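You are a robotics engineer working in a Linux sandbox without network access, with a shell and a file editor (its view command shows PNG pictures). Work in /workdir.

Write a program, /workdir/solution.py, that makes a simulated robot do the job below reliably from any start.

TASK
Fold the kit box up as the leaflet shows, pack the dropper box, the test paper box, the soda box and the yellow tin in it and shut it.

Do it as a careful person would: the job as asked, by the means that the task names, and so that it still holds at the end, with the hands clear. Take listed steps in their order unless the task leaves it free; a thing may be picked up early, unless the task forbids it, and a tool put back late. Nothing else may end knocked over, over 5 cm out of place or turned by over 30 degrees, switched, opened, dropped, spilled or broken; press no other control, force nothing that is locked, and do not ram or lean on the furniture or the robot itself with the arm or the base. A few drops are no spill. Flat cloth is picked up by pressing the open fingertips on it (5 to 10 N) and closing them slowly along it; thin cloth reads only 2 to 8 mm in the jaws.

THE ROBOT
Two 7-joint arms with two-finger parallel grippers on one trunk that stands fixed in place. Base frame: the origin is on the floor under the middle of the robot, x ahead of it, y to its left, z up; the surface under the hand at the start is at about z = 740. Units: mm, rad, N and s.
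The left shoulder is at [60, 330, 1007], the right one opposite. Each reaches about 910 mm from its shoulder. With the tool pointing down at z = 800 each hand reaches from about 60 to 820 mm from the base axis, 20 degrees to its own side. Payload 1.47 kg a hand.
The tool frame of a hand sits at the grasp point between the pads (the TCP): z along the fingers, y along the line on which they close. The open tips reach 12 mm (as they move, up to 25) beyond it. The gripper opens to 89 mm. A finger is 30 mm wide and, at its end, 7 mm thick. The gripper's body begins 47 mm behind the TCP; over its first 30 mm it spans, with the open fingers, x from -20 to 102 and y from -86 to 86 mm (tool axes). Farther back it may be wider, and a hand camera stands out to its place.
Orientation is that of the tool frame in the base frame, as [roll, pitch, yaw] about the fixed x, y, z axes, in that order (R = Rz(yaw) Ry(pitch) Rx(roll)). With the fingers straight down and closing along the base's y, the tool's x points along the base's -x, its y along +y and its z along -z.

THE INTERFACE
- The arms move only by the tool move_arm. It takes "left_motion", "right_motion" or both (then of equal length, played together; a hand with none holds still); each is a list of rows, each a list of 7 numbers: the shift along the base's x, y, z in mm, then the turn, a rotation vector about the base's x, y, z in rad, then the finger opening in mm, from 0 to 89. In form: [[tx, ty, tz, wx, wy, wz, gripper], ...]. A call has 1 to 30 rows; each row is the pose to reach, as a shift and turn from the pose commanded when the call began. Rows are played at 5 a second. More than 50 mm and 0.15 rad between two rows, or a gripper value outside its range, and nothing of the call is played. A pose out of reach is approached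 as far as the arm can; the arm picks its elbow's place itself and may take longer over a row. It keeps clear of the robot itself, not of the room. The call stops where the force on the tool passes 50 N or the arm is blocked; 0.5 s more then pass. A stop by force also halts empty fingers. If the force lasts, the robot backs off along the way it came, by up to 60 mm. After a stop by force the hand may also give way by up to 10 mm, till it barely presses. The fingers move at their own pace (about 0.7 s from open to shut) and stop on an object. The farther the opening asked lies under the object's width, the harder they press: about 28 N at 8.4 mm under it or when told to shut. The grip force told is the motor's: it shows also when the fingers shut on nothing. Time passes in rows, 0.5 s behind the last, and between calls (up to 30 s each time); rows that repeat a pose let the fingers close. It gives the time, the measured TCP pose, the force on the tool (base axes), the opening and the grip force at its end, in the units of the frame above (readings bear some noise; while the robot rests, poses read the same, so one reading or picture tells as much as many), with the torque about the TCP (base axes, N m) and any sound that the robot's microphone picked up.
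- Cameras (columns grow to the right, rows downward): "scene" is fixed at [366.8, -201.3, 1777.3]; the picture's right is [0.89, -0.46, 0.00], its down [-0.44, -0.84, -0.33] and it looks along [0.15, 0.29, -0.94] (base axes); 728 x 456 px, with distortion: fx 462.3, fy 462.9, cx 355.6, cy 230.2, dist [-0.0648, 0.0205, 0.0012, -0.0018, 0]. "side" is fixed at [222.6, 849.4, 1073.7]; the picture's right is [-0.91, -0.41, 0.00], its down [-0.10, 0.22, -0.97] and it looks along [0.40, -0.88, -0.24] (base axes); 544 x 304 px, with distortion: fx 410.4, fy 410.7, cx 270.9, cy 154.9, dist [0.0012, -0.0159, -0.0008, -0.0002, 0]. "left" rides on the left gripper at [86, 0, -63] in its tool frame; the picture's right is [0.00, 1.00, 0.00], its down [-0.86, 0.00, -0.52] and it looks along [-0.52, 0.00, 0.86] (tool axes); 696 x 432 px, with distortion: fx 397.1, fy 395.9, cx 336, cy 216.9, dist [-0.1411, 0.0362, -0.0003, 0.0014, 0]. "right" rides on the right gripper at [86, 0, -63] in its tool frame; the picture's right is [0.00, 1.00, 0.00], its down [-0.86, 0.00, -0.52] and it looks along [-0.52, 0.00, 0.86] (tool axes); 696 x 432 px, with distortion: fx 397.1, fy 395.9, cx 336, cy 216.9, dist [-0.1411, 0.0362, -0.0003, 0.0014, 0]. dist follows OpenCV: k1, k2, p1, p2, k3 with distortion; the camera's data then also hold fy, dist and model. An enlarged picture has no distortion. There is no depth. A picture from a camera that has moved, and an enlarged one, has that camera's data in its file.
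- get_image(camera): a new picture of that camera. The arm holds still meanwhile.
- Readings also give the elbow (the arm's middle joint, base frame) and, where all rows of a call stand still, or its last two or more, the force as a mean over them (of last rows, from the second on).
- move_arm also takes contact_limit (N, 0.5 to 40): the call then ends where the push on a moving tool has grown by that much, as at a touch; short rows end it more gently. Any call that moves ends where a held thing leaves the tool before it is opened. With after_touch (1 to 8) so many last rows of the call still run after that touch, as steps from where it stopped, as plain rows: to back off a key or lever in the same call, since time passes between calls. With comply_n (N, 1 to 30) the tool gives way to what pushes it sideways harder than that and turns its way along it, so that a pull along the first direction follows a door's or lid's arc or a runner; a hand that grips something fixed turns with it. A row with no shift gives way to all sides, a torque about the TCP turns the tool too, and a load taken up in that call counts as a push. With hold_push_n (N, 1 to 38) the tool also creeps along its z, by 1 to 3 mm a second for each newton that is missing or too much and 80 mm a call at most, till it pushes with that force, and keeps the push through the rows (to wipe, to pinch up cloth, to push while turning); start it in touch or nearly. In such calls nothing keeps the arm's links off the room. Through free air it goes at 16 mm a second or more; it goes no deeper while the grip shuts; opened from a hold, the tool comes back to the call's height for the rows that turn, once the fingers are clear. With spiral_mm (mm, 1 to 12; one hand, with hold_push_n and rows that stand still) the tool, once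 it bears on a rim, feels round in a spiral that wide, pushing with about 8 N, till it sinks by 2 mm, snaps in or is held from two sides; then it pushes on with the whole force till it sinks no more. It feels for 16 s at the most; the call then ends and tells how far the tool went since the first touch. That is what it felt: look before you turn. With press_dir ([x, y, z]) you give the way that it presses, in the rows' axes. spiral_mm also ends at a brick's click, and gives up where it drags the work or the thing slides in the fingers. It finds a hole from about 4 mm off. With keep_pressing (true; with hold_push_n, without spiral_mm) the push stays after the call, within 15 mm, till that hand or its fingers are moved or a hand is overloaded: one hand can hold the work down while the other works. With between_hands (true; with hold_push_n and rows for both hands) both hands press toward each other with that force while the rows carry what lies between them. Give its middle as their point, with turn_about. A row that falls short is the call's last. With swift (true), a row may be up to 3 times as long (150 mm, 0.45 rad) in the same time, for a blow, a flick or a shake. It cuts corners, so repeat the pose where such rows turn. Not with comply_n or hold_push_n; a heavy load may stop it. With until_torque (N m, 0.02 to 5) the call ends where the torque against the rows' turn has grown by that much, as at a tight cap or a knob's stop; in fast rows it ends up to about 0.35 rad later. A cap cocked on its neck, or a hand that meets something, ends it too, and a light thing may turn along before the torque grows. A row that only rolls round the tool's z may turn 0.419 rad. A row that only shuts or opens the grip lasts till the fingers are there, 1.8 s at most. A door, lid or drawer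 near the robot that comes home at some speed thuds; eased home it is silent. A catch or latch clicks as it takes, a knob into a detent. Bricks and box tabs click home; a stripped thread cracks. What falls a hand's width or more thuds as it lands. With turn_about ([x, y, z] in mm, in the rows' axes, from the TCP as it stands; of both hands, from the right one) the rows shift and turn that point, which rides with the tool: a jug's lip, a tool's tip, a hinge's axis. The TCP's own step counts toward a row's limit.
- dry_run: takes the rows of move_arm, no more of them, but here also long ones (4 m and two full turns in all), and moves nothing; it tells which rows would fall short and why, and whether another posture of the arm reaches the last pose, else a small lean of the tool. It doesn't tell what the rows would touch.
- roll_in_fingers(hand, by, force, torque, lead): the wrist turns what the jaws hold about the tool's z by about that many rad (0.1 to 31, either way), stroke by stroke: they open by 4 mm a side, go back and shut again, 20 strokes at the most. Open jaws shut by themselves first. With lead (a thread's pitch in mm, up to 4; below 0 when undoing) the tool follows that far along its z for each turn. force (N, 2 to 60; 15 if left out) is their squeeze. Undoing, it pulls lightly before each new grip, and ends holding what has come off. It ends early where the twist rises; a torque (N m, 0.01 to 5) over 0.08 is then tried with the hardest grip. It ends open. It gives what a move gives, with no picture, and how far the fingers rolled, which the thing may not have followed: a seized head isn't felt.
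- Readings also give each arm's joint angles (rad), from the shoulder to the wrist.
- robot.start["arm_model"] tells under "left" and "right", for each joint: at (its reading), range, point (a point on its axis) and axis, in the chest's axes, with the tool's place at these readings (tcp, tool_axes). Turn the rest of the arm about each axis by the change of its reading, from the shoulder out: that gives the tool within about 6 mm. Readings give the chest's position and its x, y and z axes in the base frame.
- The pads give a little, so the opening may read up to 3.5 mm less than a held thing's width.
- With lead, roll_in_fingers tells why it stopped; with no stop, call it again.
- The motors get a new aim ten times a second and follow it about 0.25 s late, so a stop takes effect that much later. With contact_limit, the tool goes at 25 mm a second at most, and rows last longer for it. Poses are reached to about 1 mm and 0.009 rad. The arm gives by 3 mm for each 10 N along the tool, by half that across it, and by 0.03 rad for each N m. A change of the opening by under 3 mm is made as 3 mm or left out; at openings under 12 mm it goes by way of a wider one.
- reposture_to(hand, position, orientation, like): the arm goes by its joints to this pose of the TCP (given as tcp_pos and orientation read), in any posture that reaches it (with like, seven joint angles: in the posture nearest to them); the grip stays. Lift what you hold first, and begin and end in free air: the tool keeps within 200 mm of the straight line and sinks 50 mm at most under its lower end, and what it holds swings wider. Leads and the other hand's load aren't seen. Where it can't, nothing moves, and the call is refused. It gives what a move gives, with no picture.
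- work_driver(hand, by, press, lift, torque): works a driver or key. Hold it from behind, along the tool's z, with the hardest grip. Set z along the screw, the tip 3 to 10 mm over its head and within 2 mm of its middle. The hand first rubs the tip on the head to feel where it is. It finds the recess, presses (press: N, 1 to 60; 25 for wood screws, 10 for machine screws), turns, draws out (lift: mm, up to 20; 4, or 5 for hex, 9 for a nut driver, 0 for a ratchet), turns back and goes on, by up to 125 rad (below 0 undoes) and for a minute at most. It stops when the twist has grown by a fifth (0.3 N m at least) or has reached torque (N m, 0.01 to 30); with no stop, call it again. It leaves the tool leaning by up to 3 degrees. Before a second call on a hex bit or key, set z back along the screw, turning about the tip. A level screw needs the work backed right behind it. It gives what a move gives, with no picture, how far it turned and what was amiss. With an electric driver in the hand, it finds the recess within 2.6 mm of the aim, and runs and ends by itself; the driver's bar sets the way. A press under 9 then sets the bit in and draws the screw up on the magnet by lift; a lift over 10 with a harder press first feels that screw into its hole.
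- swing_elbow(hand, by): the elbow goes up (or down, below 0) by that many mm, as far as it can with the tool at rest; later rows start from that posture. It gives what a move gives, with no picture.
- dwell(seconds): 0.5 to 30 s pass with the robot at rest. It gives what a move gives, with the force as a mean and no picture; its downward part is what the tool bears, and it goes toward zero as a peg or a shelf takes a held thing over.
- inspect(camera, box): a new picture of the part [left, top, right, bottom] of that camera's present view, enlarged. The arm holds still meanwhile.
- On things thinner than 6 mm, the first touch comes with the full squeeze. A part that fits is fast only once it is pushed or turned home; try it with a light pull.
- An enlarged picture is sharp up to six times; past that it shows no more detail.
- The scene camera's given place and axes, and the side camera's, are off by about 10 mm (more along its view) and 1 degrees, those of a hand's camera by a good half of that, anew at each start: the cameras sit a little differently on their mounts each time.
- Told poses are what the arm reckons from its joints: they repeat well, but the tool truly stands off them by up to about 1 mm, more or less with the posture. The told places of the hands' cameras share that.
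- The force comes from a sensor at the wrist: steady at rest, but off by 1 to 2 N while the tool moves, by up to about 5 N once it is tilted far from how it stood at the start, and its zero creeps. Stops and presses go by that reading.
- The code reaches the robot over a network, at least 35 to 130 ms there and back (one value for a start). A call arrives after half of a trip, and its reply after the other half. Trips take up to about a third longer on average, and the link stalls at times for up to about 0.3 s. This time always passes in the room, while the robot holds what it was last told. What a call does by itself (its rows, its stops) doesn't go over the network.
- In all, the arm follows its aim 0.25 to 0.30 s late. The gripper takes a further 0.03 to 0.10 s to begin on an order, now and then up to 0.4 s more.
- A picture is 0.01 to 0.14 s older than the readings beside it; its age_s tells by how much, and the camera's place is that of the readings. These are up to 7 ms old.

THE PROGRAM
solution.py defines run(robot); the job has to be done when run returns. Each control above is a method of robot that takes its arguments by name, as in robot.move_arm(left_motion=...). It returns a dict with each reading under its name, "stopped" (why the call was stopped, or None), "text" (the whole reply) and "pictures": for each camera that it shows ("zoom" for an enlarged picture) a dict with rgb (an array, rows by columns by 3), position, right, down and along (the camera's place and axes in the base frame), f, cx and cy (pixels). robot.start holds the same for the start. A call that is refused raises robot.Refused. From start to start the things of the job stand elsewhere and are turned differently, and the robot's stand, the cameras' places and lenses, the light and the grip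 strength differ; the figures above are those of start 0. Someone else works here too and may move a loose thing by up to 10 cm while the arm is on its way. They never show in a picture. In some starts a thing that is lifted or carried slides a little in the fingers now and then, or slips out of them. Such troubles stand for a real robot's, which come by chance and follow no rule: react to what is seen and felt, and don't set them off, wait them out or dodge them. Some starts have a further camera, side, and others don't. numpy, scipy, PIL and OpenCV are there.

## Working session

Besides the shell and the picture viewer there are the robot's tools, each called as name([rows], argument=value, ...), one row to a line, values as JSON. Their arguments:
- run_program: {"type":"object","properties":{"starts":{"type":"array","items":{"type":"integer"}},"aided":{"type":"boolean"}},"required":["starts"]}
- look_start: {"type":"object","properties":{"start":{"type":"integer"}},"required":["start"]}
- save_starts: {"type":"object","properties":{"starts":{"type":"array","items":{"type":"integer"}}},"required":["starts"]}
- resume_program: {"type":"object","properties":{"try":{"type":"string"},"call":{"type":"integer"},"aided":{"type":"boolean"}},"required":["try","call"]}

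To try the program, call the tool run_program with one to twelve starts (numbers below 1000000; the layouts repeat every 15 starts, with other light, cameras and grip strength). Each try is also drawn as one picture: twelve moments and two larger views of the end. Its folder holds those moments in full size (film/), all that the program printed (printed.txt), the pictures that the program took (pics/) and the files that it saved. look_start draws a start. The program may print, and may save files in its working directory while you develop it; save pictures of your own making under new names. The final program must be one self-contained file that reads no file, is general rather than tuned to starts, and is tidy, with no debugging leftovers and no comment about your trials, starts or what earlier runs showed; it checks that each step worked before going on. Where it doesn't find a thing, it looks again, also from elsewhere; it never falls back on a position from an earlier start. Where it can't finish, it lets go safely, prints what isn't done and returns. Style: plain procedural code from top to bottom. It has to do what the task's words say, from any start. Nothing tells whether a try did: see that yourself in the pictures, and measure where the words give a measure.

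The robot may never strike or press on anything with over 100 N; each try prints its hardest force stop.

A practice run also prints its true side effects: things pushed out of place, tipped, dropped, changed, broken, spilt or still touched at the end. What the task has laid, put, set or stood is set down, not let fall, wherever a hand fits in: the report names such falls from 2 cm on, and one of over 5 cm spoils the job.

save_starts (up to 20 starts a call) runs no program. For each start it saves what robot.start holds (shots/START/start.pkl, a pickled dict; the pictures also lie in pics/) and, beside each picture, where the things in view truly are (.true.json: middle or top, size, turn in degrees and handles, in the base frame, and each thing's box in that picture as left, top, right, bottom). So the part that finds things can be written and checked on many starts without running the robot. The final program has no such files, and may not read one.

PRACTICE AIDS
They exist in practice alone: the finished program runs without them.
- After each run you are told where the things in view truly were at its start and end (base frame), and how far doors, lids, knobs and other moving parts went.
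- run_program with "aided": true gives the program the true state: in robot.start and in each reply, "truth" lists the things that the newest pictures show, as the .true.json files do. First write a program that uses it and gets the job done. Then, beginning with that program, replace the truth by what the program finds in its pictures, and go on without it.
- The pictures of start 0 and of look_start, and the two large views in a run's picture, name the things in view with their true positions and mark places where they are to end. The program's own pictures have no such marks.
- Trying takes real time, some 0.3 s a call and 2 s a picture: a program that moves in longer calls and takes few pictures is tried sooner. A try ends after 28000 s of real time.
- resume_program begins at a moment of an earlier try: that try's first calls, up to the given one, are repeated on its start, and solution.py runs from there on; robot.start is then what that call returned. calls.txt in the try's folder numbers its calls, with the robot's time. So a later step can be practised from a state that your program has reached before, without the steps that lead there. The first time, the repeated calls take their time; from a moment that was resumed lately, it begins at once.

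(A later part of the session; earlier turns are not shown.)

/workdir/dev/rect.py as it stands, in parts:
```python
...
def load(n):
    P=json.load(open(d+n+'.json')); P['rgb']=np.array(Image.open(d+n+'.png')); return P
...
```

View /workdir/v/top.png

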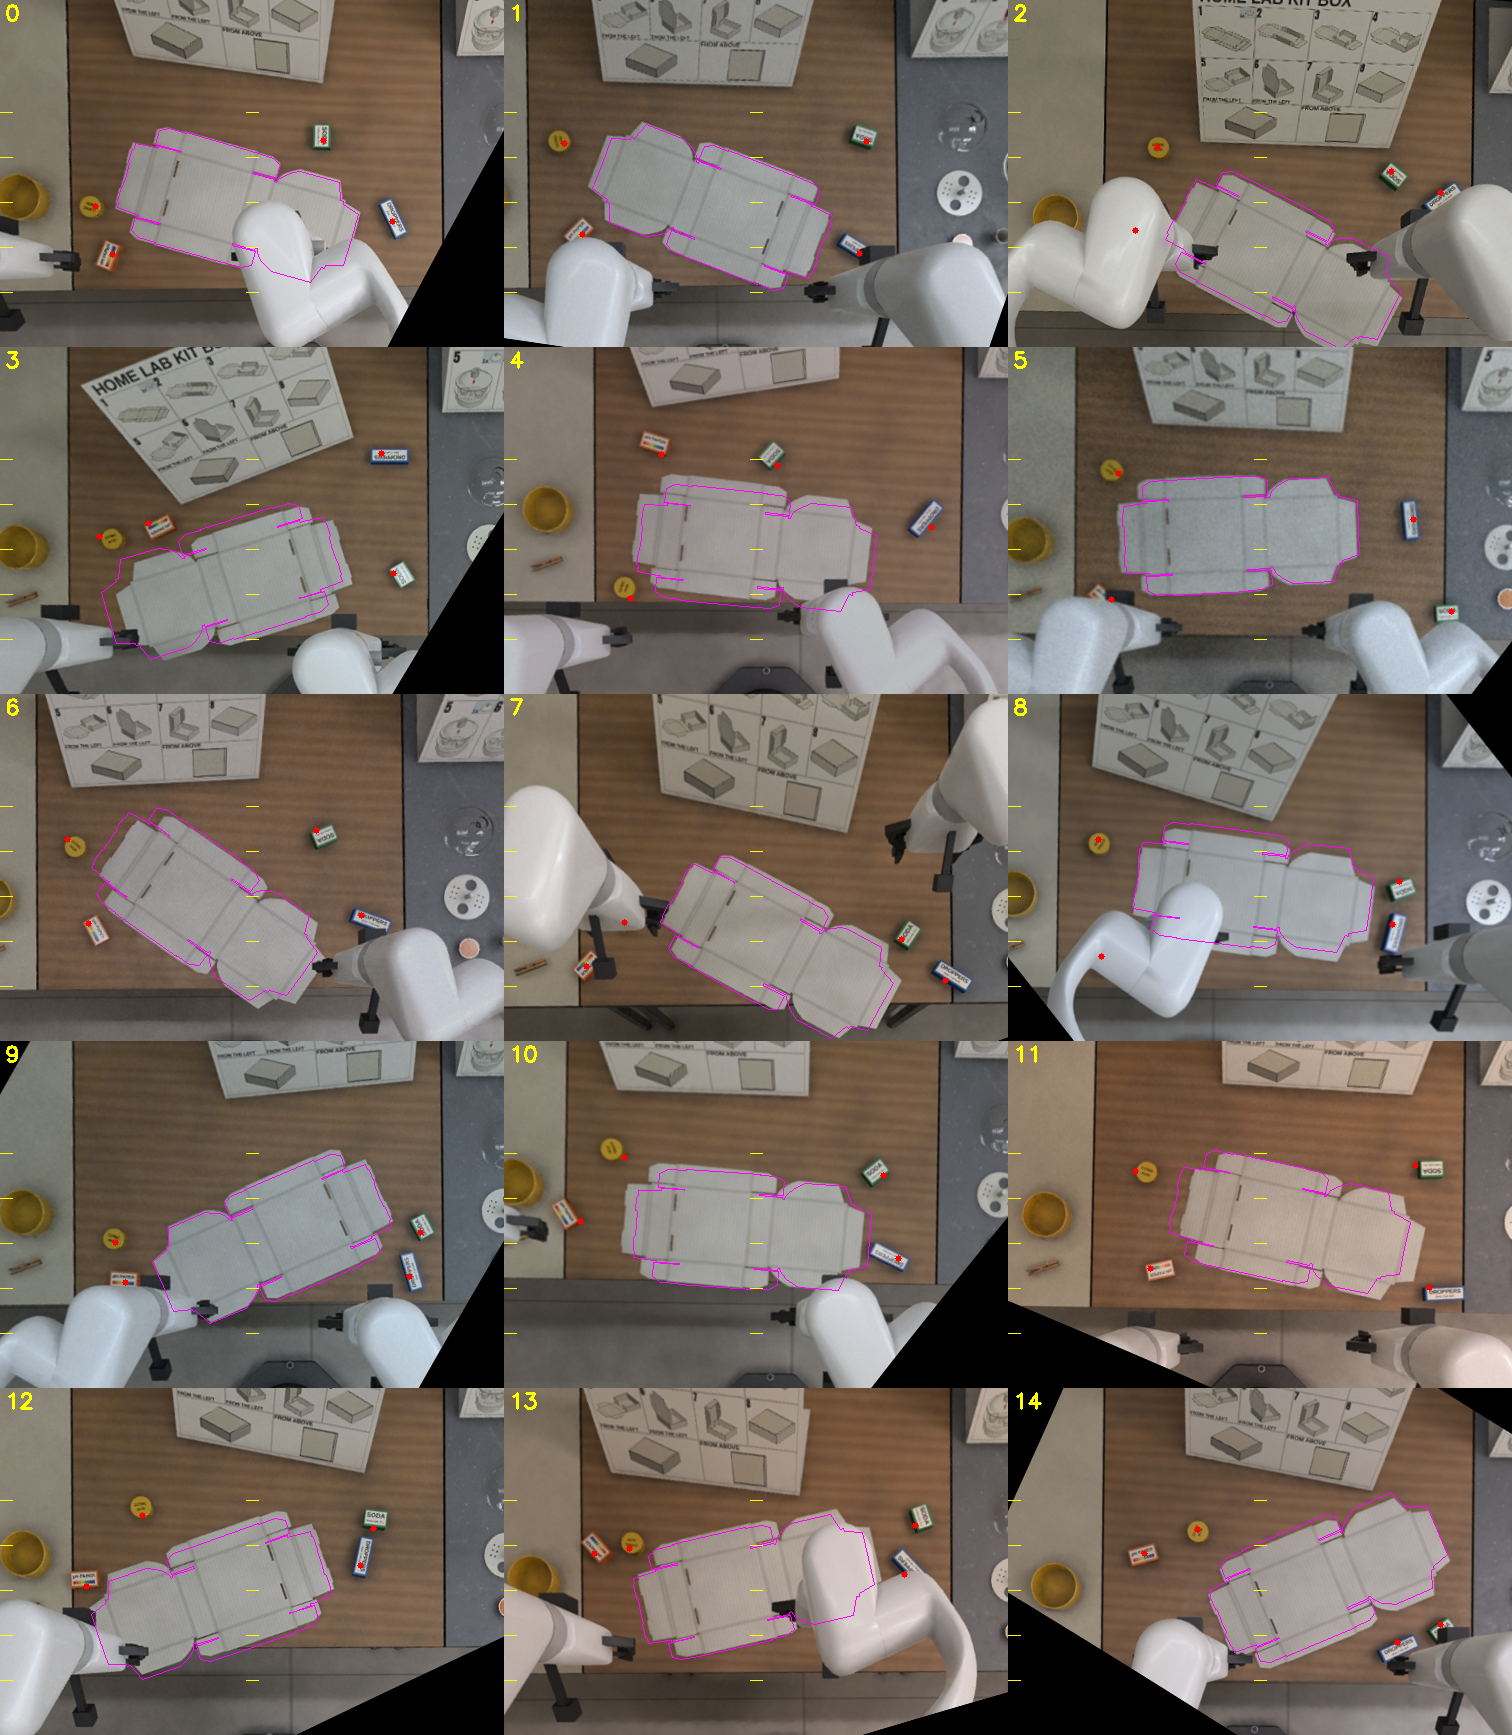

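```bash
cd /workdir; ls; ls dev runs v | head -100; cat dev/lib0.py
```

```text
dev
pics
runs
shots
solution.py
start0
v
dev:
e1.py
e2.py
e3.py
e4.py
geo.py
gm.py
kin.py
lib0.py
mont.py
rect.py
top.py

runs:
002_start2
003_start4
004_start4
005_start4
006_start4
007_start4
008_start4
009_start4
010_start4
011_start4
012_start4
013_start4
014_start4
015_start4

v:
m.png
m2.png
rect.png
scenes0.png
scenes1.png
top.png
import numpy as np, json, time
from scipy.spatial.transform import Rotation as Rot
from PIL import Image
np.set_printoptions(precision=1, suppress=True, linewidth=200)
S = {}
def A(*a): return np.array(a, float)
def unit(v):
    v=np.asarray(v,float); return v/np.linalg.norm(v)
def rv(v): return Rot.from_rotvec(v).as_matrix()
def frame(z, x):
    z=unit(z); x=np.asarray(x,float); x=unit(x-z*(x@z)); return np.column_stack([x,np.cross(z,x),z])
def meas(h, r=None):
    r=r or S['r']
    return np.array(r[h+'_tcp_pos'],float), Rot.from_euler('xyz', r[h+'_orientation']).as_matrix()
def init(robot):
    S['robot']=robot; S['r']=robot.start; S['T']={}
    for h in ('left','right'):
        p,R=meas(h); S[h]=[p,R,float(robot.start[h+'_gripper_width'])]
    note(robot.start)
def note(r):
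    for t in (r.get('truth') or []) if not isinstance(r.get('truth'),dict) else r['truth']['things']:
        S['T'][t['name']]=t
def play(step=40., turn=0.13, hold=0, **kw):
    paths={h:kw.pop(h) for h in ('left','right') if h in kw}
    n=max(len(v) for v in paths.values())
    rows={h:[] for h in paths}
    cur={h:list(S[h]) for h in paths}
    for i in range(n):
        tg={}
        for h,v in paths.items():
            w=list(v[min(i,len(v)-1)])+[None]*2
            tg[h]=[cur[h][k] if w[k] is None else w[k] for k in range(3)]
        m=1
        for h in paths:
            d=Rot.from_matrix(tg[h][1]@cur[h][1].T).as_rotvec()
            m=max(m,int(np.ceil(np.linalg.norm(tg[h][0]-cur[h][0])/step-1e-6)),int(np.ceil(np.linalg.norm(d)/turn-1e-6)))
        for h in paths:
            d=Rot.from_matrix(tg[h][1]@cur[h][1].T).as_rotvec()
            for k in range(1,m+1):
                rows[h].append([cur[h][0]+(tg[h][0]-cur[h][0])*k/m, rv(d*k/m)@cur[h][1], tg[h][2]])
            cur[h]=tg[h]
    for h in paths: rows[h]+= [rows[h][-1]]*hold
    N=len(next(iter(rows.values())))
    for a in range(0,N,30):
        args={}
        for h in paths:
            args[h+'_motion']=[[*map(float,p-S[h][0]),*map(float,Rot.from_matrix(R@S[h][1].T).as_rotvec()),float(g)] for p,R,g in rows[h][a:a+30]]
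        r=S['robot'].move_arm(**args,**kw); S['r']=r; note(r)
        for h in paths: S[h]=list(rows[h][a:a+30][-1])
        if r['stopped']:
            for h in paths: S[h][0],S[h][1]=meas(h)
        if r['stopped']:
            if 'changed by as much' not in r['stopped']: print('   stopped:',r['stopped'][:200])
            break
        for h in paths:
            e=np.linalg.norm(meas(h)[0]-S[h][0])
            if e>14: print('   SHORT',h,round(e,1),why(r))
    return r
def st(tag=''):
    r=S['r']
    print(tag,'t=%.0f'%r['time'],*['%s p%s F%s g%.1f'%(h[0].upper(),np.array(r[h+'_tcp_pos']),np.array(r[h+'_wrist_force']),r[h+'_gripper_width']) for h in ('left','right')])
def pic(cam,name=None,box=None):
    r=S['robot'].inspect(camera=cam,box=[int(b) for b in box]) if box is not None else S['robot'].get_image(camera=cam)
    note(r)
    P=r['pictures']['zoom' if box is not None else cam]
    if name:
        Image.fromarray(np.asarray(P['rgb'])).save(name+'.png')
        json.dump({k:(np.asarray(v).tolist()) for k,v in P.items() if k!='rgb'},open(name+'.json','w'))
    return P
def proj(P,X):
    X=np.asarray(X,float)-np.asarray(P['position'])
    z=X@np.asarray(P['along']); x=X@np.asarray(P['right'])/z; y=X@np.asarray(P['down'])/z
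    if P.get('dist') is not None:
        k1,k2,p1,p2,k3=P['dist']; r2=x*x+y*y; s=1+k1*r2+k2*r2*r2+k3*r2**3
        x,y=x*s+2*p1*x*y+p2*(r2+2*x*x), y*s+p1*(r2+2*y*y)+2*p2*x*y
    return np.stack([P['f']*x+P['cx'],P.get('fy',P['f'])*y+P['cy']],-1)
def zoom(cam,X,size,name):
    P=S.get('cam_'+cam)
    if P is None or cam in('left','right'):
        P=S['cam_'+cam]=pic(cam)
    H,W=P['rgb'].shape[:2]
    u,v=proj(P,X); w=size/2*P['f']/((np.asarray(X)-P['position'])@P['along'])
    hh=min(w,H/2); ww=hh*W/H
    u=np.clip(u,ww,W-ww); v=np.clip(v,hh,H-hh)
    return pic(cam,name,[u-ww,v-hh,u+ww,v+hh])
DOWN=frame([0,0,-1],[-1,0,0])
def box():
    t=S['T']['kit box']; a=np.radians(t['yaw'])
    S['B']=(A(t['centre'][0],t['centre'][1],740.), rv([0,0,a])); return S['B']
def W(x,y,z): return S['B'][0]+S['B'][1]@A(x,y,z)
def V(x,y,z): return S['B'][1]@A(x,y,z)
def tiplen(g): return -29.9+np.sqrt(55**2-(g/2-9)**2)
def tip(p,R,g=0): return (p-R[:,2]*tiplen(g),R,g)
def ang(tag='',cam='scene',name=None):
    S['T']={}
    pic(cam,name)
    t=S['T'].get('kit box',{})
    print(tag,t.get('centre'),t.get('yaw'),t.get('tilt'),{n[8:].replace('right','R').replace('left','L'):int(t['now']) for n,t in S['T'].items() if 'moves' in t and n.startswith('kit')})
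def fb(h): return S['B'][1].T@np.array(S['r'][h+'_wrist_force'])
def tb(h):
    p,R=meas(h); return S['B'][1].T@(p+R[:,2]*tiplen(S['r'][h+'_gripper_width'])-S['B'][0])

def rebase(h):
    S[h][0],S[h][1]=meas(h)
def now(n,cam='side'):
    S['T']={}; pic(cam); return S['T'].get('kit box '+n,{}).get('now')
def tq(h): return np.round(S['B'][1].T@np.array(S['r'][h+'_ft_torque']),2).tolist()

def why(r): return r['text'].split('chest axes')[-1].split('\n',1)[-1][:330] if '\n' in r['text'].split('chest axes')[-1] else ''
def yawR(a,z=(0,0,-1)): return frame(z,[np.cos(np.radians(a)),np.sin(np.radians(a)),0])
```

```bash
cd /workdir; cat dev/e2.py; cat dev/kin.py; cat dev/geo.py; cat dev/mont.py; cat shots/4/pics/*scene*.true.json | head -150
```

```text
def run(robot):
    init(robot); box()
    RR=frame(V(0,0,-1),V(0,-1,0)); g=0
    RL=frame(V(0.45,0.3,-1),V(0,1,0))
    HP=dict(hold_push_n=35,keep_pressing=True,press_dir=[0,0,-1])
    play(left=[tip(W(-5,-35,60),RL)],right=[tip(W(143,35,60),RR)])
    play(left=[tip(W(-5,-35,12),RL)])
    play(left=[tip(W(-5,-35,0),RL)],contact_limit=3,step=2)
    play(left=[(S['left'][0]+V(12,0,0),None,None)],step=2,hold=3,**HP); print(tb('left'),fb('left'))
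    pic('side'); print(box()[0])
    o=A(0,0,tiplen(g))+RR.T@V(-7,0,0)
    def at(x,z,R=RR): return (W(x,35,z)-R@o,R,g)
    def pb():
        p,R=meas('right'); return S['B'][1].T@(p+R@o-S['B'][0])
    play(right=[at(134,30),at(134,5)],hold=3)
    play(right=[at(134,-3)],contact_limit=2,step=1); z0=pb()[2]
    play(right=[at(134,z0-0.7),at(120,z0-0.7)],hold=1,step=3); print(pb(),fb('right'))
    def P(a,n=14): return dict(hold_push_n=n,keep_pressing=True,press_dir=list(V(-np.cos(np.radians(a)),0,-np.sin(np.radians(a)))))
    play(right=[at(120,z0-0.7)],hold=3,**P(0)); print(pb(),fb('right'),fb('left'))
    for a in (12,24,36,48):
        b=np.radians(a); r=39
        play(right=[at(81+r*np.cos(b),z0+(r+8)*np.sin(b))],hold=1,step=3,**P(a-8)); print(a,pb(),fb('right'),now('right side'),S['T']['kit box']['centre'])
    play(right=[(S['right'][0]+V(50,0,0),None,None)],step=10); print('rel',now('right side')); rebase('right')
    play(left=[(S['left'][0]+V(0,0,30),None,None)]); rebase('left'); pic('side'); box()
    play(left=[tip(W(-75,-50,14),RL)]);play(left=[tip(W(-75,-50,0),RL)],contact_limit=3,step=2)
    play(left=[(None,None,None)],hold=5,**{**HP,'hold_push_n':20})
    pic('side'); box()
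    play(right=[at(140,30),at(140,5)])
    def arc(a,r=33):
        b=np.radians(a); return at(81+r*np.cos(b)+1.5*np.sin(b),1.5+r*np.sin(b)-1.5*np.cos(b))
    play(right=[at(122,5),at(110,14),arc(45),arc(60)],step=8)
    a0=60
    for a in (90,115,135,150,165,178):
        play(right=[arc(x) for x in np.arange(a0,a+1,5.)]+[arc(a)],hold=1,step=8); f=(pb(),fb('right'),now('right side'))
        if a==178: zoom('side',W(60,0,10),160,'a')
        if a==150:
            robot.dwell(seconds=10); print('held',fb('right'))
        play(right=[arc(x) for x in np.arange(a,44,-15.)]+[at(125,25)],hold=1,step=15); print(a,*f,'->',now('right side'))
        a0=45
    for k in range(2):
        robot.dwell(seconds=20); print(now('right side'))
import numpy as np, pickle
from scipy.spatial.transform import Rotation as Rot
from scipy.spatial import cKDTree
def rv(v):
    a=np.linalg.norm(v)
    if a<1e-12: return np.eye(3)
    x,y,z=np.asarray(v)/a; K=np.array([[0,-z,y],[z,0,-x],[-y,x,0]]); return np.eye(3)+np.sin(a)*K+(1-np.cos(a))*K@K
AM=pickle.load(open('/workdir/shots/0/start.pkl','rb'))['arm_model']
AM={h:{k:np.array(v,float) for k,v in m.items()} for h,m in AM.items()}
CH=np.array([0,0,1007.])
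def fk(h,q):
    m=AM[h]; R=np.eye(3); t=np.zeros(3); P=[];Z=[]
    for a,p,d in zip(m['axis'],m['point'],np.asarray(q)-m['at']):
        a=a/np.linalg.norm(a)
        P.append(R@p+t+CH); Z.append(R@a); r=rv(a*d); t=t+R@(p-r@p); R=R@r
    return R@m['tcp']+t+CH,R@m['tool_axes'].T,np.array(P),np.array(Z)
def ik(h,q,p,R,it=30):
    q=np.array(q,float); lo,hi=AM[h]['range'].T
    for _ in range(it):
        pp,RR,P,Z=fk(h,q)
        e=np.r_[(p-pp)/300,Rot.from_matrix(R@RR.T).as_rotvec()]
        n=np.linalg.norm(e)
        if n<2e-3: break
        if n>0.3: e*=0.3/n
        J=np.vstack([np.cross(Z,pp-P).T/300,Z.T])
        free=np.ones(7)
        for k in range(3):
            Jf=J*free; dq=Jf.T@np.linalg.solve(Jf@Jf.T+0.002*np.eye(6),e)
            bad=((q+dq>hi)|(q+dq<lo))&(free>0)
            if not bad.any(): break
            free[bad]=0
        q=np.clip(q+dq,lo,hi)
    pp,RR,P,Z=fk(h,q)
    return q,np.linalg.norm(p-pp),np.linalg.norm(Rot.from_matrix(R@RR.T).as_rotvec())
if __name__=='__main__':
    for s in (0,1,6,12):
        d=pickle.load(open(f'/workdir/shots/{s}/start.pkl','rb'))
        for h in ('left','right'):
            p,R,P,Z=fk(h,d[h+'_joint angles']); Rt=Rot.from_euler('xyz',d[h+'_orientation']).as_matrix()
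            print(h,p.round(1),d[h+'_tcp_pos'],Rot.from_matrix(R.T@Rt).as_rotvec().round(3),d[h+'_joint angles'])
import numpy as np
HALF=np.array([(0,-186.5),(27,-186.5),(30,-189.5),(59,-189.5),(62,-186.5),(74.5,-186.5),(78,-141),(78,-135),(82.3,-135),(82.3,-90),(81,-84),(84,-84),(84,-142),(115.5,-142),(126,-123),(126,-84),(128,-84),(128,82),(126.3,82),(126.3,117),(116,136),(84.3,136),(84.3,83),(81,83),(81,133.5),(76.8,135),(77,139),(84,141),(91,145.5),(101,156),(108,168),(115.7,183),(115.7,272),(77,287.5),(77,294),(71.5,294.5),(59.5,333.5),(0,333.5)])
OUT=np.vstack([HALF,(HALF*[-1,1])[::-1][1:-1]])
import sys,glob,os
from PIL import Image, ImageDraw
# usage: mont.py out cols width files...   (files relative to the last run folder unless they exist)
out,cols,w=sys.argv[1],int(sys.argv[2]),int(sys.argv[3])
d=os.environ.get('RUN') or sorted(glob.glob('/workdir/runs/*'))[-1]
fs=[]
for a in sys.argv[4:]:
    g=sorted(glob.glob(a)) or sorted(glob.glob(d+'/'+a)) or sorted(glob.glob(d+'/'+a+'.png'))
    fs+=[x for x in g if x.endswith('.png')]
ims=[Image.open(f).convert('RGB') for f in fs]
ims=[i.resize((w,int(i.height*w/i.width)),Image.LANCZOS) for i in ims]
h=max(i.height for i in ims); rows=(len(ims)+cols-1)//cols
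W=Image.new('RGB',(w*cols,h*rows)); D=ImageDraw.Draw(W)
for k,(i,f) in enumerate(zip(ims,fs)):
    W.paste(i,(w*(k%cols),h*(k//cols))); D.text((w*(k%cols)+3,h*(k//cols)+2),'/'.join(f.split('/')[-2:])[:-4],fill=(255,255,0))
W.save('/workdir/v/'+out+'.png'); print(d,len(fs),W.size)
{"time_s": 0.0, "things": [{"name": "kit box", "centre": [606.0, 70.0, 741.0], "size": [163.0, 173.0, 3.0], "yaw": 174.0, "tilt": 0, "foot_top_z": [740.0, 743.0], "box": [255, 177, 347, 265]}, {"name": "dropper box", "centre": [648.0, -390.0, 750.0], "size": [85.0, 30.0, 20.0], "yaw": 141.0, "tilt": 0, "foot_top_z": [740.0, 760.0], "box": [482, 217, 519, 252]}, {"name": "kit box inside", "top": [606.0, 68.0, 743.0], "size": [136.0, 136.0], "yaw": 174.0}, {"name": "test paper box", "centre": [811.0, 211.0, 749.0], "size": [60.0, 36.0, 19.0], "yaw": -107.0, "tilt": 0, "foot_top_z": [740.0, 759.0], "box": [243, 113, 273, 140]}, {"name": "soda box", "centre": [786.0, -47.0, 750.0], "size": [50.0, 38.0, 20.0], "yaw": 138.0, "tilt": 0, "foot_top_z": [740.0, 760.0], "box": [350, 139, 377, 166]}, {"name": "yellow tin", "centre": [492.0, 278.0, 749.0], "size": [46.0, 46.0, 19.0], "yaw": -19.0, "tilt": 0, "foot_top_z": [740.0, 759.0], "box": [191, 243, 213, 264]}, {"name": "kit box right lid wing", "centre": [486.0, -138.0, 741.0], "handles": [[472.0, -147.0, 741.0]], "moves": "turns", "axis": [0.11, 0.99, 0.0], "pivot": [505.0, -137.0, 741.0], "now": 0.0, "shut_open": [90.0, 0.0], "box": [350, 269, 395, 295]}, {"name": "kit box right back ear", "centre": [489.0, -28.0, 741.0], "handles": [[491.0, -49.0, 741.0]], "moves": "turns", "axis": [-0.99, 0.11, 0.0], "pivot": [491.0, -1.0, 741.0], "now": 0.0, "shut_open": [90.0, 0.0], "box": [320, 266, 349, 288]}, {"name": "kit box lid", "centre": [582.0, -145.0,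 741.0], "moves": "turns", "axis": [-0.99, 0.11, 0.0], "pivot": [591.0, -64.0, 741.0], "now": 0.0, "shut_open": [90.0, 0.0], "box": [349, 204, 434, 281]}, {"name": "kit box lid flap", "centre": [571.0, -246.0, 741.0], "handles": [[569.0, -258.0, 741.0]], "moves": "turns", "axis": [-0.99, 0.11, 0.0], "pivot": [573.0, -226.0, 741.0], "now": 0.0, "shut_open": [90.0, 0.0], "box": [418, 225, 449, 286]}, {"name": "kit box right front ear", "centre": [513.0, 193.0, 741.0], "handles": [[520.0, 215.0, 741.0]], "moves": "turns", "axis": [0.99, -0.11, 0.0], "pivot": [509.0, 164.0, 741.0], "now": -0.0, "shut_open": [90.0, 0.0], "box": [227, 239, 255, 264]}, {"name": "kit box back wall", "centre": [593.0, -40.0, 741.0], "moves": "turns", "axis": [-0.99, 0.11, 0.0], "pivot": [596.0, -16.0, 741.0], "now": -0.0, "shut_open": [90.0, 0.0], "box": [327, 197, 367, 270]}, {"name": "kit box right side", "centre": [501.0, 81.0, 741.0], "moves": "turns", "axis": [0.11, 0.99, 0.0], "pivot": [525.0, 79.0, 741.0], "now": 0.0, "shut_open": [90.0, 0.0], "box": [249, 245, 326, 285]}, {"name": "kit box left lid wing", "centre": [676.0, -159.0, 741.0], "handles": [[689.0, -171.0, 741.0]], "moves": "turns", "axis": [-0.11, -0.99, 0.0], "pivot": [658.0, -154.0, 741.0], "now": 0.0, "shut_open": [90.0, 0.0], "box": [369, 194, 432, 222]}, {"name": "kit box wall top", "centre": [621.0, 207.0, 741.0], "moves": "turns", "axis": [0.99, -0.11, 0.0], "pivot": [621.0, 203.0, 741.0], "now": -0.0, "shut_open": [90.0, 0.0], "box": [233, 172, 255, 237]}, {"name": "kit box front wall", "centre": [618.0, 180.0, 741.0], "moves": "turns", "axis": [0.99, -0.11, 0.0], "pivot": [615.0, 156.0, 741.0], "now": -0.0, "shut_open": [90.0, 0.0], "box": [235, 171, 276, 244]}]}
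```

View /workdir/start0/pics/000_scene.png

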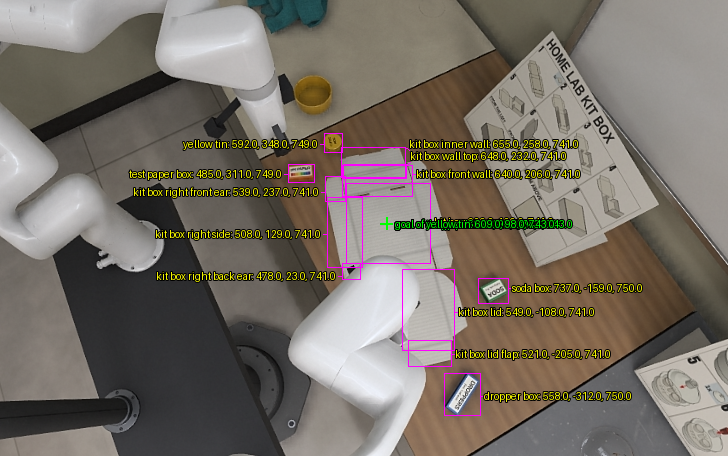

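View /workdir/v/top.png

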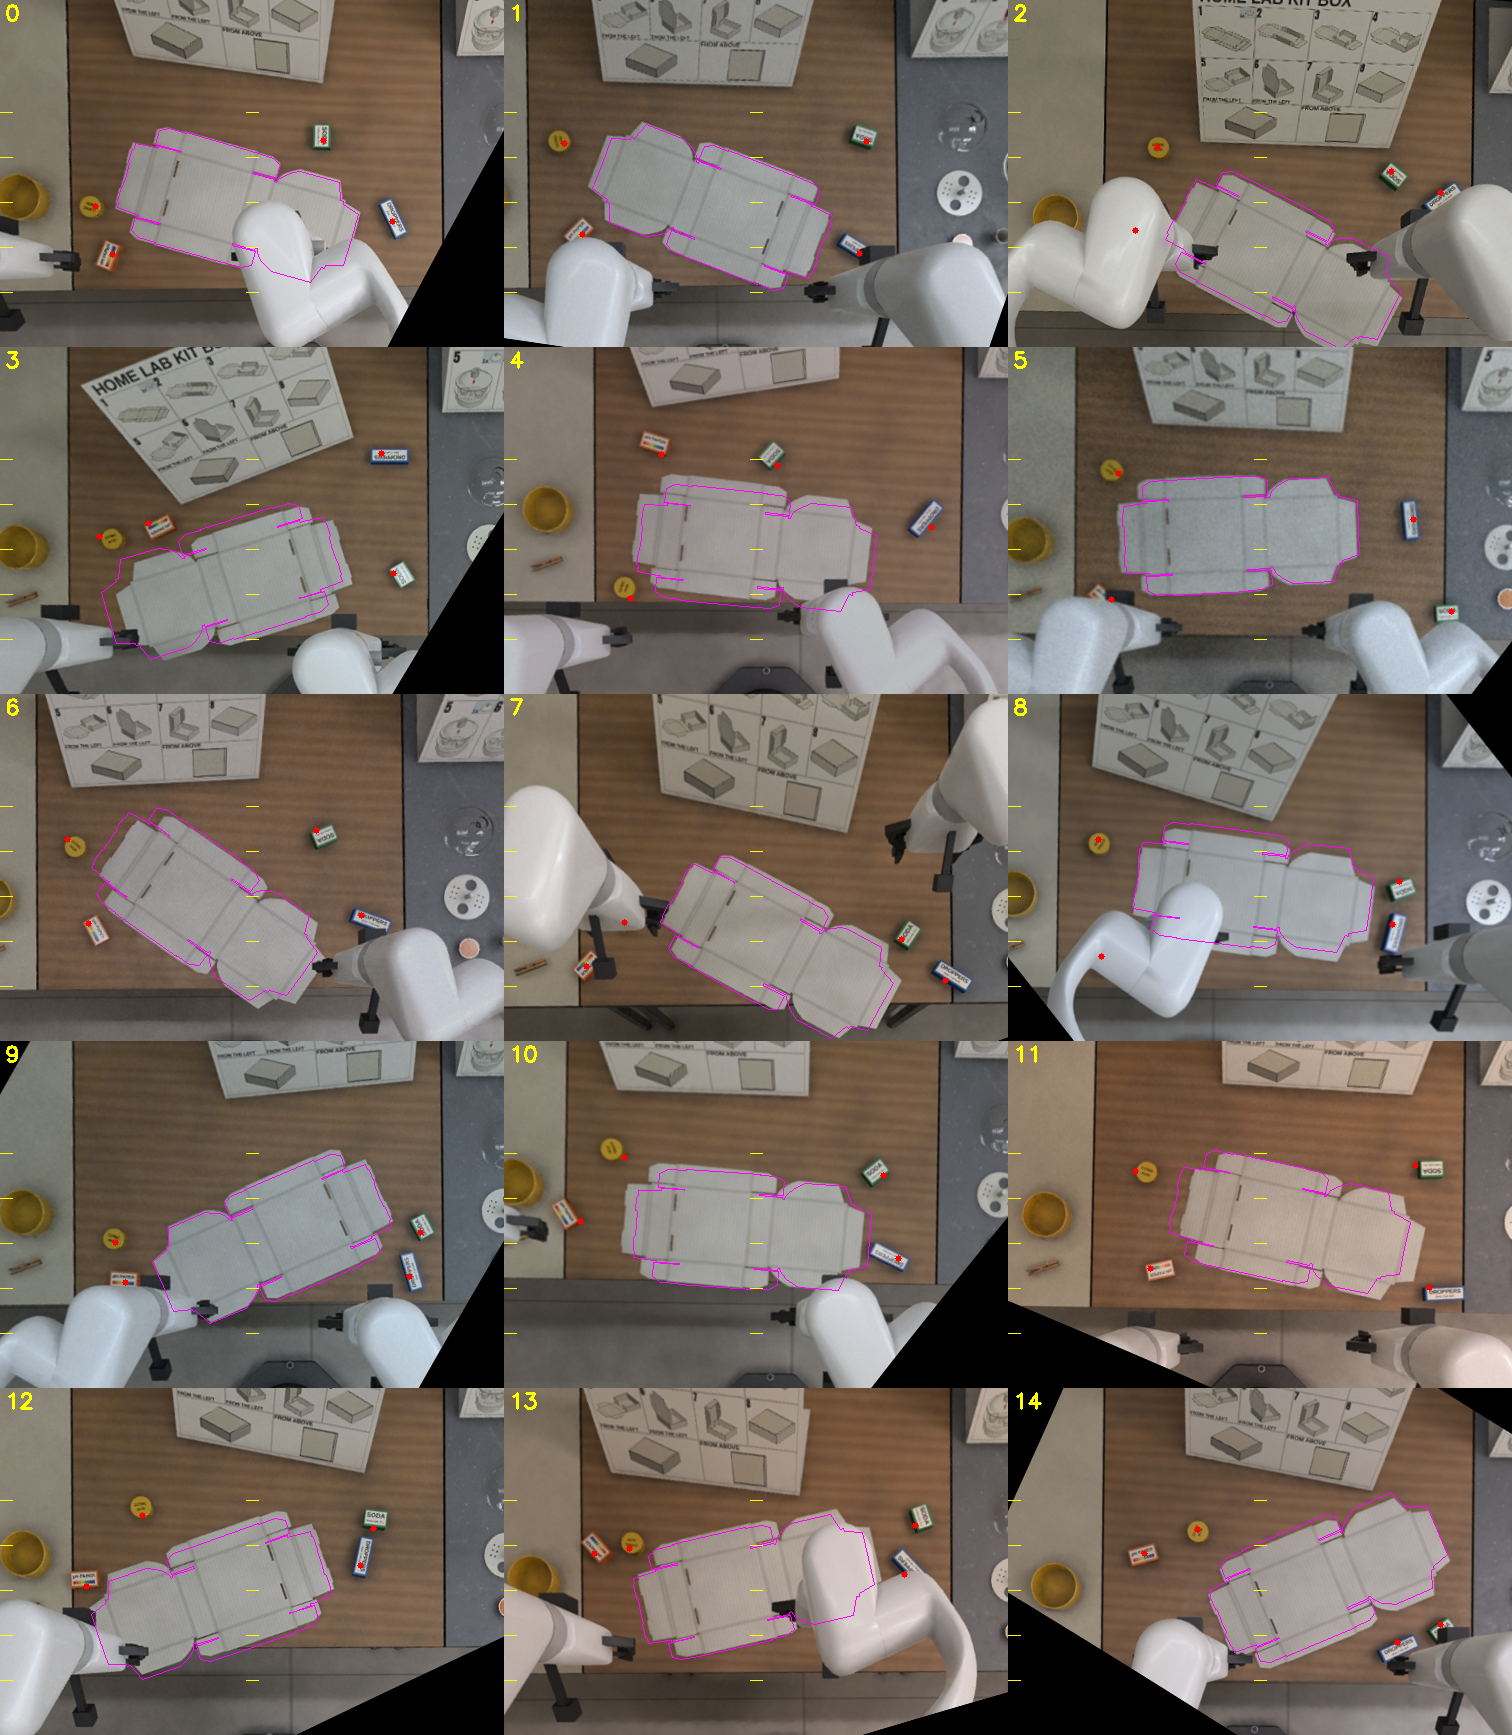

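```bash
cd /workdir; ls runs/015_start4 runs/015_start4/* | head -80; ls runs/002_start2; cat dev/gm.py | head -60; ls pics
```

```text
runs/015_start4/a.json
runs/015_start4/a.png
runs/015_start4/calls.txt
runs/015_start4/film.png
runs/015_start4/printed.txt
runs/015_start4/solution.py

runs/015_start4:
a.json
a.png
calls.txt
film
film.png
pics
printed.txt
solution.py

runs/015_start4/film:
00_0s.png
01_5s.png
02_17s.png
03_22s.png
04_28s.png
05_45s.png
06_53s.png
07_72s.png
08_82s.png
09_92s.png
10_138s.png
11_138s.png

runs/015_start4/pics:
000_left.json
000_left.png
000_right.json
000_right.png
000_scene.json
000_scene.png
000_side.json
000_side.png
006_side.json
006_side.png
014_side.json
014_side.png
016_side.json
016_side.png
019_side.json
019_side.png
021_side.json
021_side.png
023_side.json
023_side.png
025_side.json
025_side.png
030_side.json
030_side.png
035_side.json
035_side.png
037_side.json
037_side.png
040_side.json
040_side.png
042_side.json
042_side.png
045_side.json
045_side.png
047_side.json
047_side.png
050_side.json
050_side.png
054_side.json
054_side.png
057_side.json
057_side.png
059_side.json
059_side.png
063_side.json
063_side.png
064_side.json
064_side.png
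calls.txt
film
film.png
pics
printed.txt
solution.py
import sys; sys.path.insert(0,'/workdir/dev')
from lib0 import *
d='/workdir/runs/003_start4/'
def bp(n,pts,z=1200):
    P=json.load(open(d+n+'.json'))
    out=[]
    for u,v in pts:
        r=np.array(P['along'])+np.array(P['right'])*(u-P['cx'])/P['f']+np.array(P['down'])*(v-P['cy'])/P['f']
        out.append(np.array(P['position'])+r*(z-P['position'][2])/r[2])
    return np.array(out)
q=bp('g_side',[(213,147),(305,137),(297,203),(460,135),(445,240),(500,142),(485,250),(328,277),(356,298),(334,331),(306,308),(400,235),(360,93),(414,100),(412,132),(357,125),(648,180),(625,360),(575,390),(520,345)])
print(np.c_[-(q[:,0]-q[0,0]),q[:,1]-q[0,1]+12])
q=bp('g_0',[(901-728,618-453),(1035-728,548-453),(1005-728,738-453),(1040-728,740-453),(1070-728,548-453),(1060-728,750-453),(1220-728,767-453),(1255-728,612-453),(1285-728,760-453)])
print(np.c_[-(q[:,0]-q[0,0]),q[:,1]-q[0,1]+24.4])
```

```bash
cd /workdir
python3 - <<'E'
import json,glob,numpy as np,collections
D=collections.defaultdict(list)
for f in glob.glob('shots/*/pics/*.true.json'):
    T={t['name']:t for t in json.load(open(f))['things']}
    if 'kit box' not in T: continue
    b=T['kit box']; a=np.radians(b['yaw']); R=np.array([[np.cos(a),np.sin(a)],[-np.sin(a),np.cos(a)]])
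    for n,t in T.items():
        if n.startswith('kit') and 'pivot' in t: D[n].append(R@(np.array(t['pivot'][:2])-b['centre'][:2]))
for n,v in D.items(): print(n,len(v),np.mean(v,0).round(1))
for s in range(15):
    T={}
    for f in glob.glob(f'shots/{s}/pics/*.true.json'): T.update({t['name']:t for t in json.load(open(f))['things']})
    print(s,T['kit box']['centre'][:2],T['kit box']['yaw'],[(n[:4],t['centre'][:2]) for n,t in T.items() if not n.startswith('kit') and 'centre' in t], len(glob.glob(f'shots/{s}/pics/*side.png')))
E
python3 - <<'E'
import pickle,numpy as np
d=pickle.load(open('/workdir/shots/5/start.pkl','rb'))
print([k for k in d]); print(d['arm_model']['right'])
E
```

```text
kit box left lid wing 32 [-76.7 216.4]
kit box lid 60 [  0.3 134.5]
kit box lid flap 52 [  0.5 297.4]
kit box left back ear 24 [-106.2   83. ]
kit box back wall 52 [ 0.3 86.5]
kit box right lid wing 48 [ 77.6 216. ]
kit box left front ear 16 [-106.3  -83.2]
kit box right back ear 44 [106.7  82.9]
kit box left side 16 [-81.5   0. ]
kit box inner wall 40 [  -0.3 -141.7]
kit box right front ear 44 [106.2 -83.3]
kit box right side 36 [81.6 -0.1]
kit box front wall 48 [  0.1 -86.6]
kit box wall top 40 [  -0.4 -134.8]
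0 [609.0, 100.0] 164.0 [('drop', [558.0, -312.0]), ('test', [485.0, 311.0]), ('soda', [737.0, -159.0]), ('yell', [592.0, 348.0]), ('clot', [495.0, 506.0])] 1
1 [567.0, 30.0] -21.0 [('drop', [487.0, -230.0]), ('test', [530.0, 385.0]), ('soda', [735.0, -245.0]), ('yell', [731.0, 426.0])] 1
2 [500.0, 9.0] 153.0 [('drop', [622.0, -401.0]), ('test', [538.0, 276.0]), ('soda', [670.0, -293.0]), ('yell', [722.0, 227.0])] 1
3 [546.0, -1.0] 17.0 [('drop', [813.0, -287.0]), ('test', [657.0, 230.0]), ('soda', [547.0, -315.0]), ('yell', [630.0, 339.0])] 1
4 [606.0, 70.0] 174.0 [('drop', [648.0, -390.0]), ('test', [811.0, 211.0]), ('soda', [786.0, -47.0]), ('yell', [492.0, 278.0])] 1
5 [631.0, 114.0] -177.0 [('drop', [666.0, -342.0]), ('test', [488.0, 331.0]), ('soda', [462.0, -425.0]), ('yell', [768.0, 315.0])] 1
6 [619.0, 162.0] 145.0 [('drop', [557.0, -244.0]), ('test', [541.0, 363.0]), ('soda', [746.0, -143.0]), ('yell', [727.0, 409.0]), ('clot', [495.0, 606.0]), ('peg ', [610.0, 591.0]), ('sili', [495.0, -461.0])] 1
7 [517.0, 14.0] 151.0 [('drop', [414.0, -420.0]), ('test', [444.0, 376.0]), ('soda', [505.0, -324.0]), ('yell', [542.0, 292.0]), ('cruc', [560.0, -561.0])] 1
8 [624.0, 86.0] 173.0 [('drop', [537.0, -294.0]), ('test', [466.0, 352.0]), ('soda', [634.0, -310.0]), ('yell', [726.0, 359.0])] 1
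9 [634.0, -110.0] 23.0 [('drop', [526.0, -351.0]), ('test', [513.0, 282.0]), ('soda', [625.0, -375.0]), ('yell', [603.0, 304.0])] 1
10 [631.0, 80.0] 176.0 [('drop', [567.0, -316.0]), ('test', [649.0, 391.0]), ('soda', [752.0, -283.0]), ('yell', [791.0, 293.0]), ('clot', [595.0, 506.0]), ('peg ', [710.0, 491.0])] 1
11 [658.0, 4.0] 168.0 [('drop', [502.0, -376.0]), ('test', [544.0, 243.0]), ('soda', [774.0, -345.0]), ('yell', [759.0, 277.0])] 1
12 [600.0, 23.0] 19.0 [('drop', [656.0, -242.0]), ('test', [609.0, 367.0]), ('soda', [738.0, -269.0]), ('yell', [766.0, 243.0]), ('smal', [560.0, -711.0]), ('sili', [545.0, -561.0]), ('desi', [710.0, -701.0]), ('cruc', [660.0, -561.0])] 1
13 [596.0, 74.0] -167.0 [('drop', [636.0, -329.0]), ('test', [683.0, 359.0]), ('soda', [745.0, -355.0]), ('yell', [693.0, 281.0])] 1
14 [604.0, -87.0] -157.0 [('drop', [485.0, -305.0]), ('test', [683.0, 257.0]), ('soda', [525.0, -402.0]), ('yell', [736.0, 138.0])] 1
['stopped', 'text', 'time', 'left_tcp_pos', 'left_orientation', 'left_wrist_force', 'left_ft_torque', 'left_gripper_width', 'left_gripper_force', 'left_joint angles', 'left_elbow', 'right_tcp_pos', 'right_orientation', 'right_wrist_force', 'right_ft_torque', 'right_gripper_width', 'right_gripper_force', 'right_joint angles', 'right_elbow', 'chest position', 'chest axes', 'pictures', 'arm_model']
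{'at': [1.42349, -0.48031, -0.87284, 2.1752, -0.37594, 1.30673, -2.43089], 'range': [[-3.05433, 3.05433], [-2.02458, 2.05949], [-3.05433, 3.05433], [-0.05236, 3.15905], [-3.05433, 3.05433], [-1.65806, 3.10669], [-3.05433, 3.05433]], 'point': [[60.0, -330.0, 0.0], [60.0, -330.0, 0.0], [40.1, -463.9, 259.8], [84.3, -440.2, 275.4], [367.4, -233.4, 256.2], [367.4, -233.4, 256.2], [425.1, -183.6, 159.3]], 'axis': [[0.0, 0.0, 1.0], [-0.9892, 0.1468, 0.0], [-0.0678, -0.4571, 0.8868], [-0.536, 0.7664, 0.354], [0.731, 0.6311, -0.2596], [-0.6536, 0.7568, -0.0005], [0.0014, 0.0005, -1.0]], 'slides': [False, False, False, False, False, False, False], 'tcp': [425.3, -183.5, 9.5], 'tool_axes': [[-1.0, -0.0016, -0.0014], [-0.0016, 1.0, 0.0005], [0.0014, 0.0005, -1.0]]}
```

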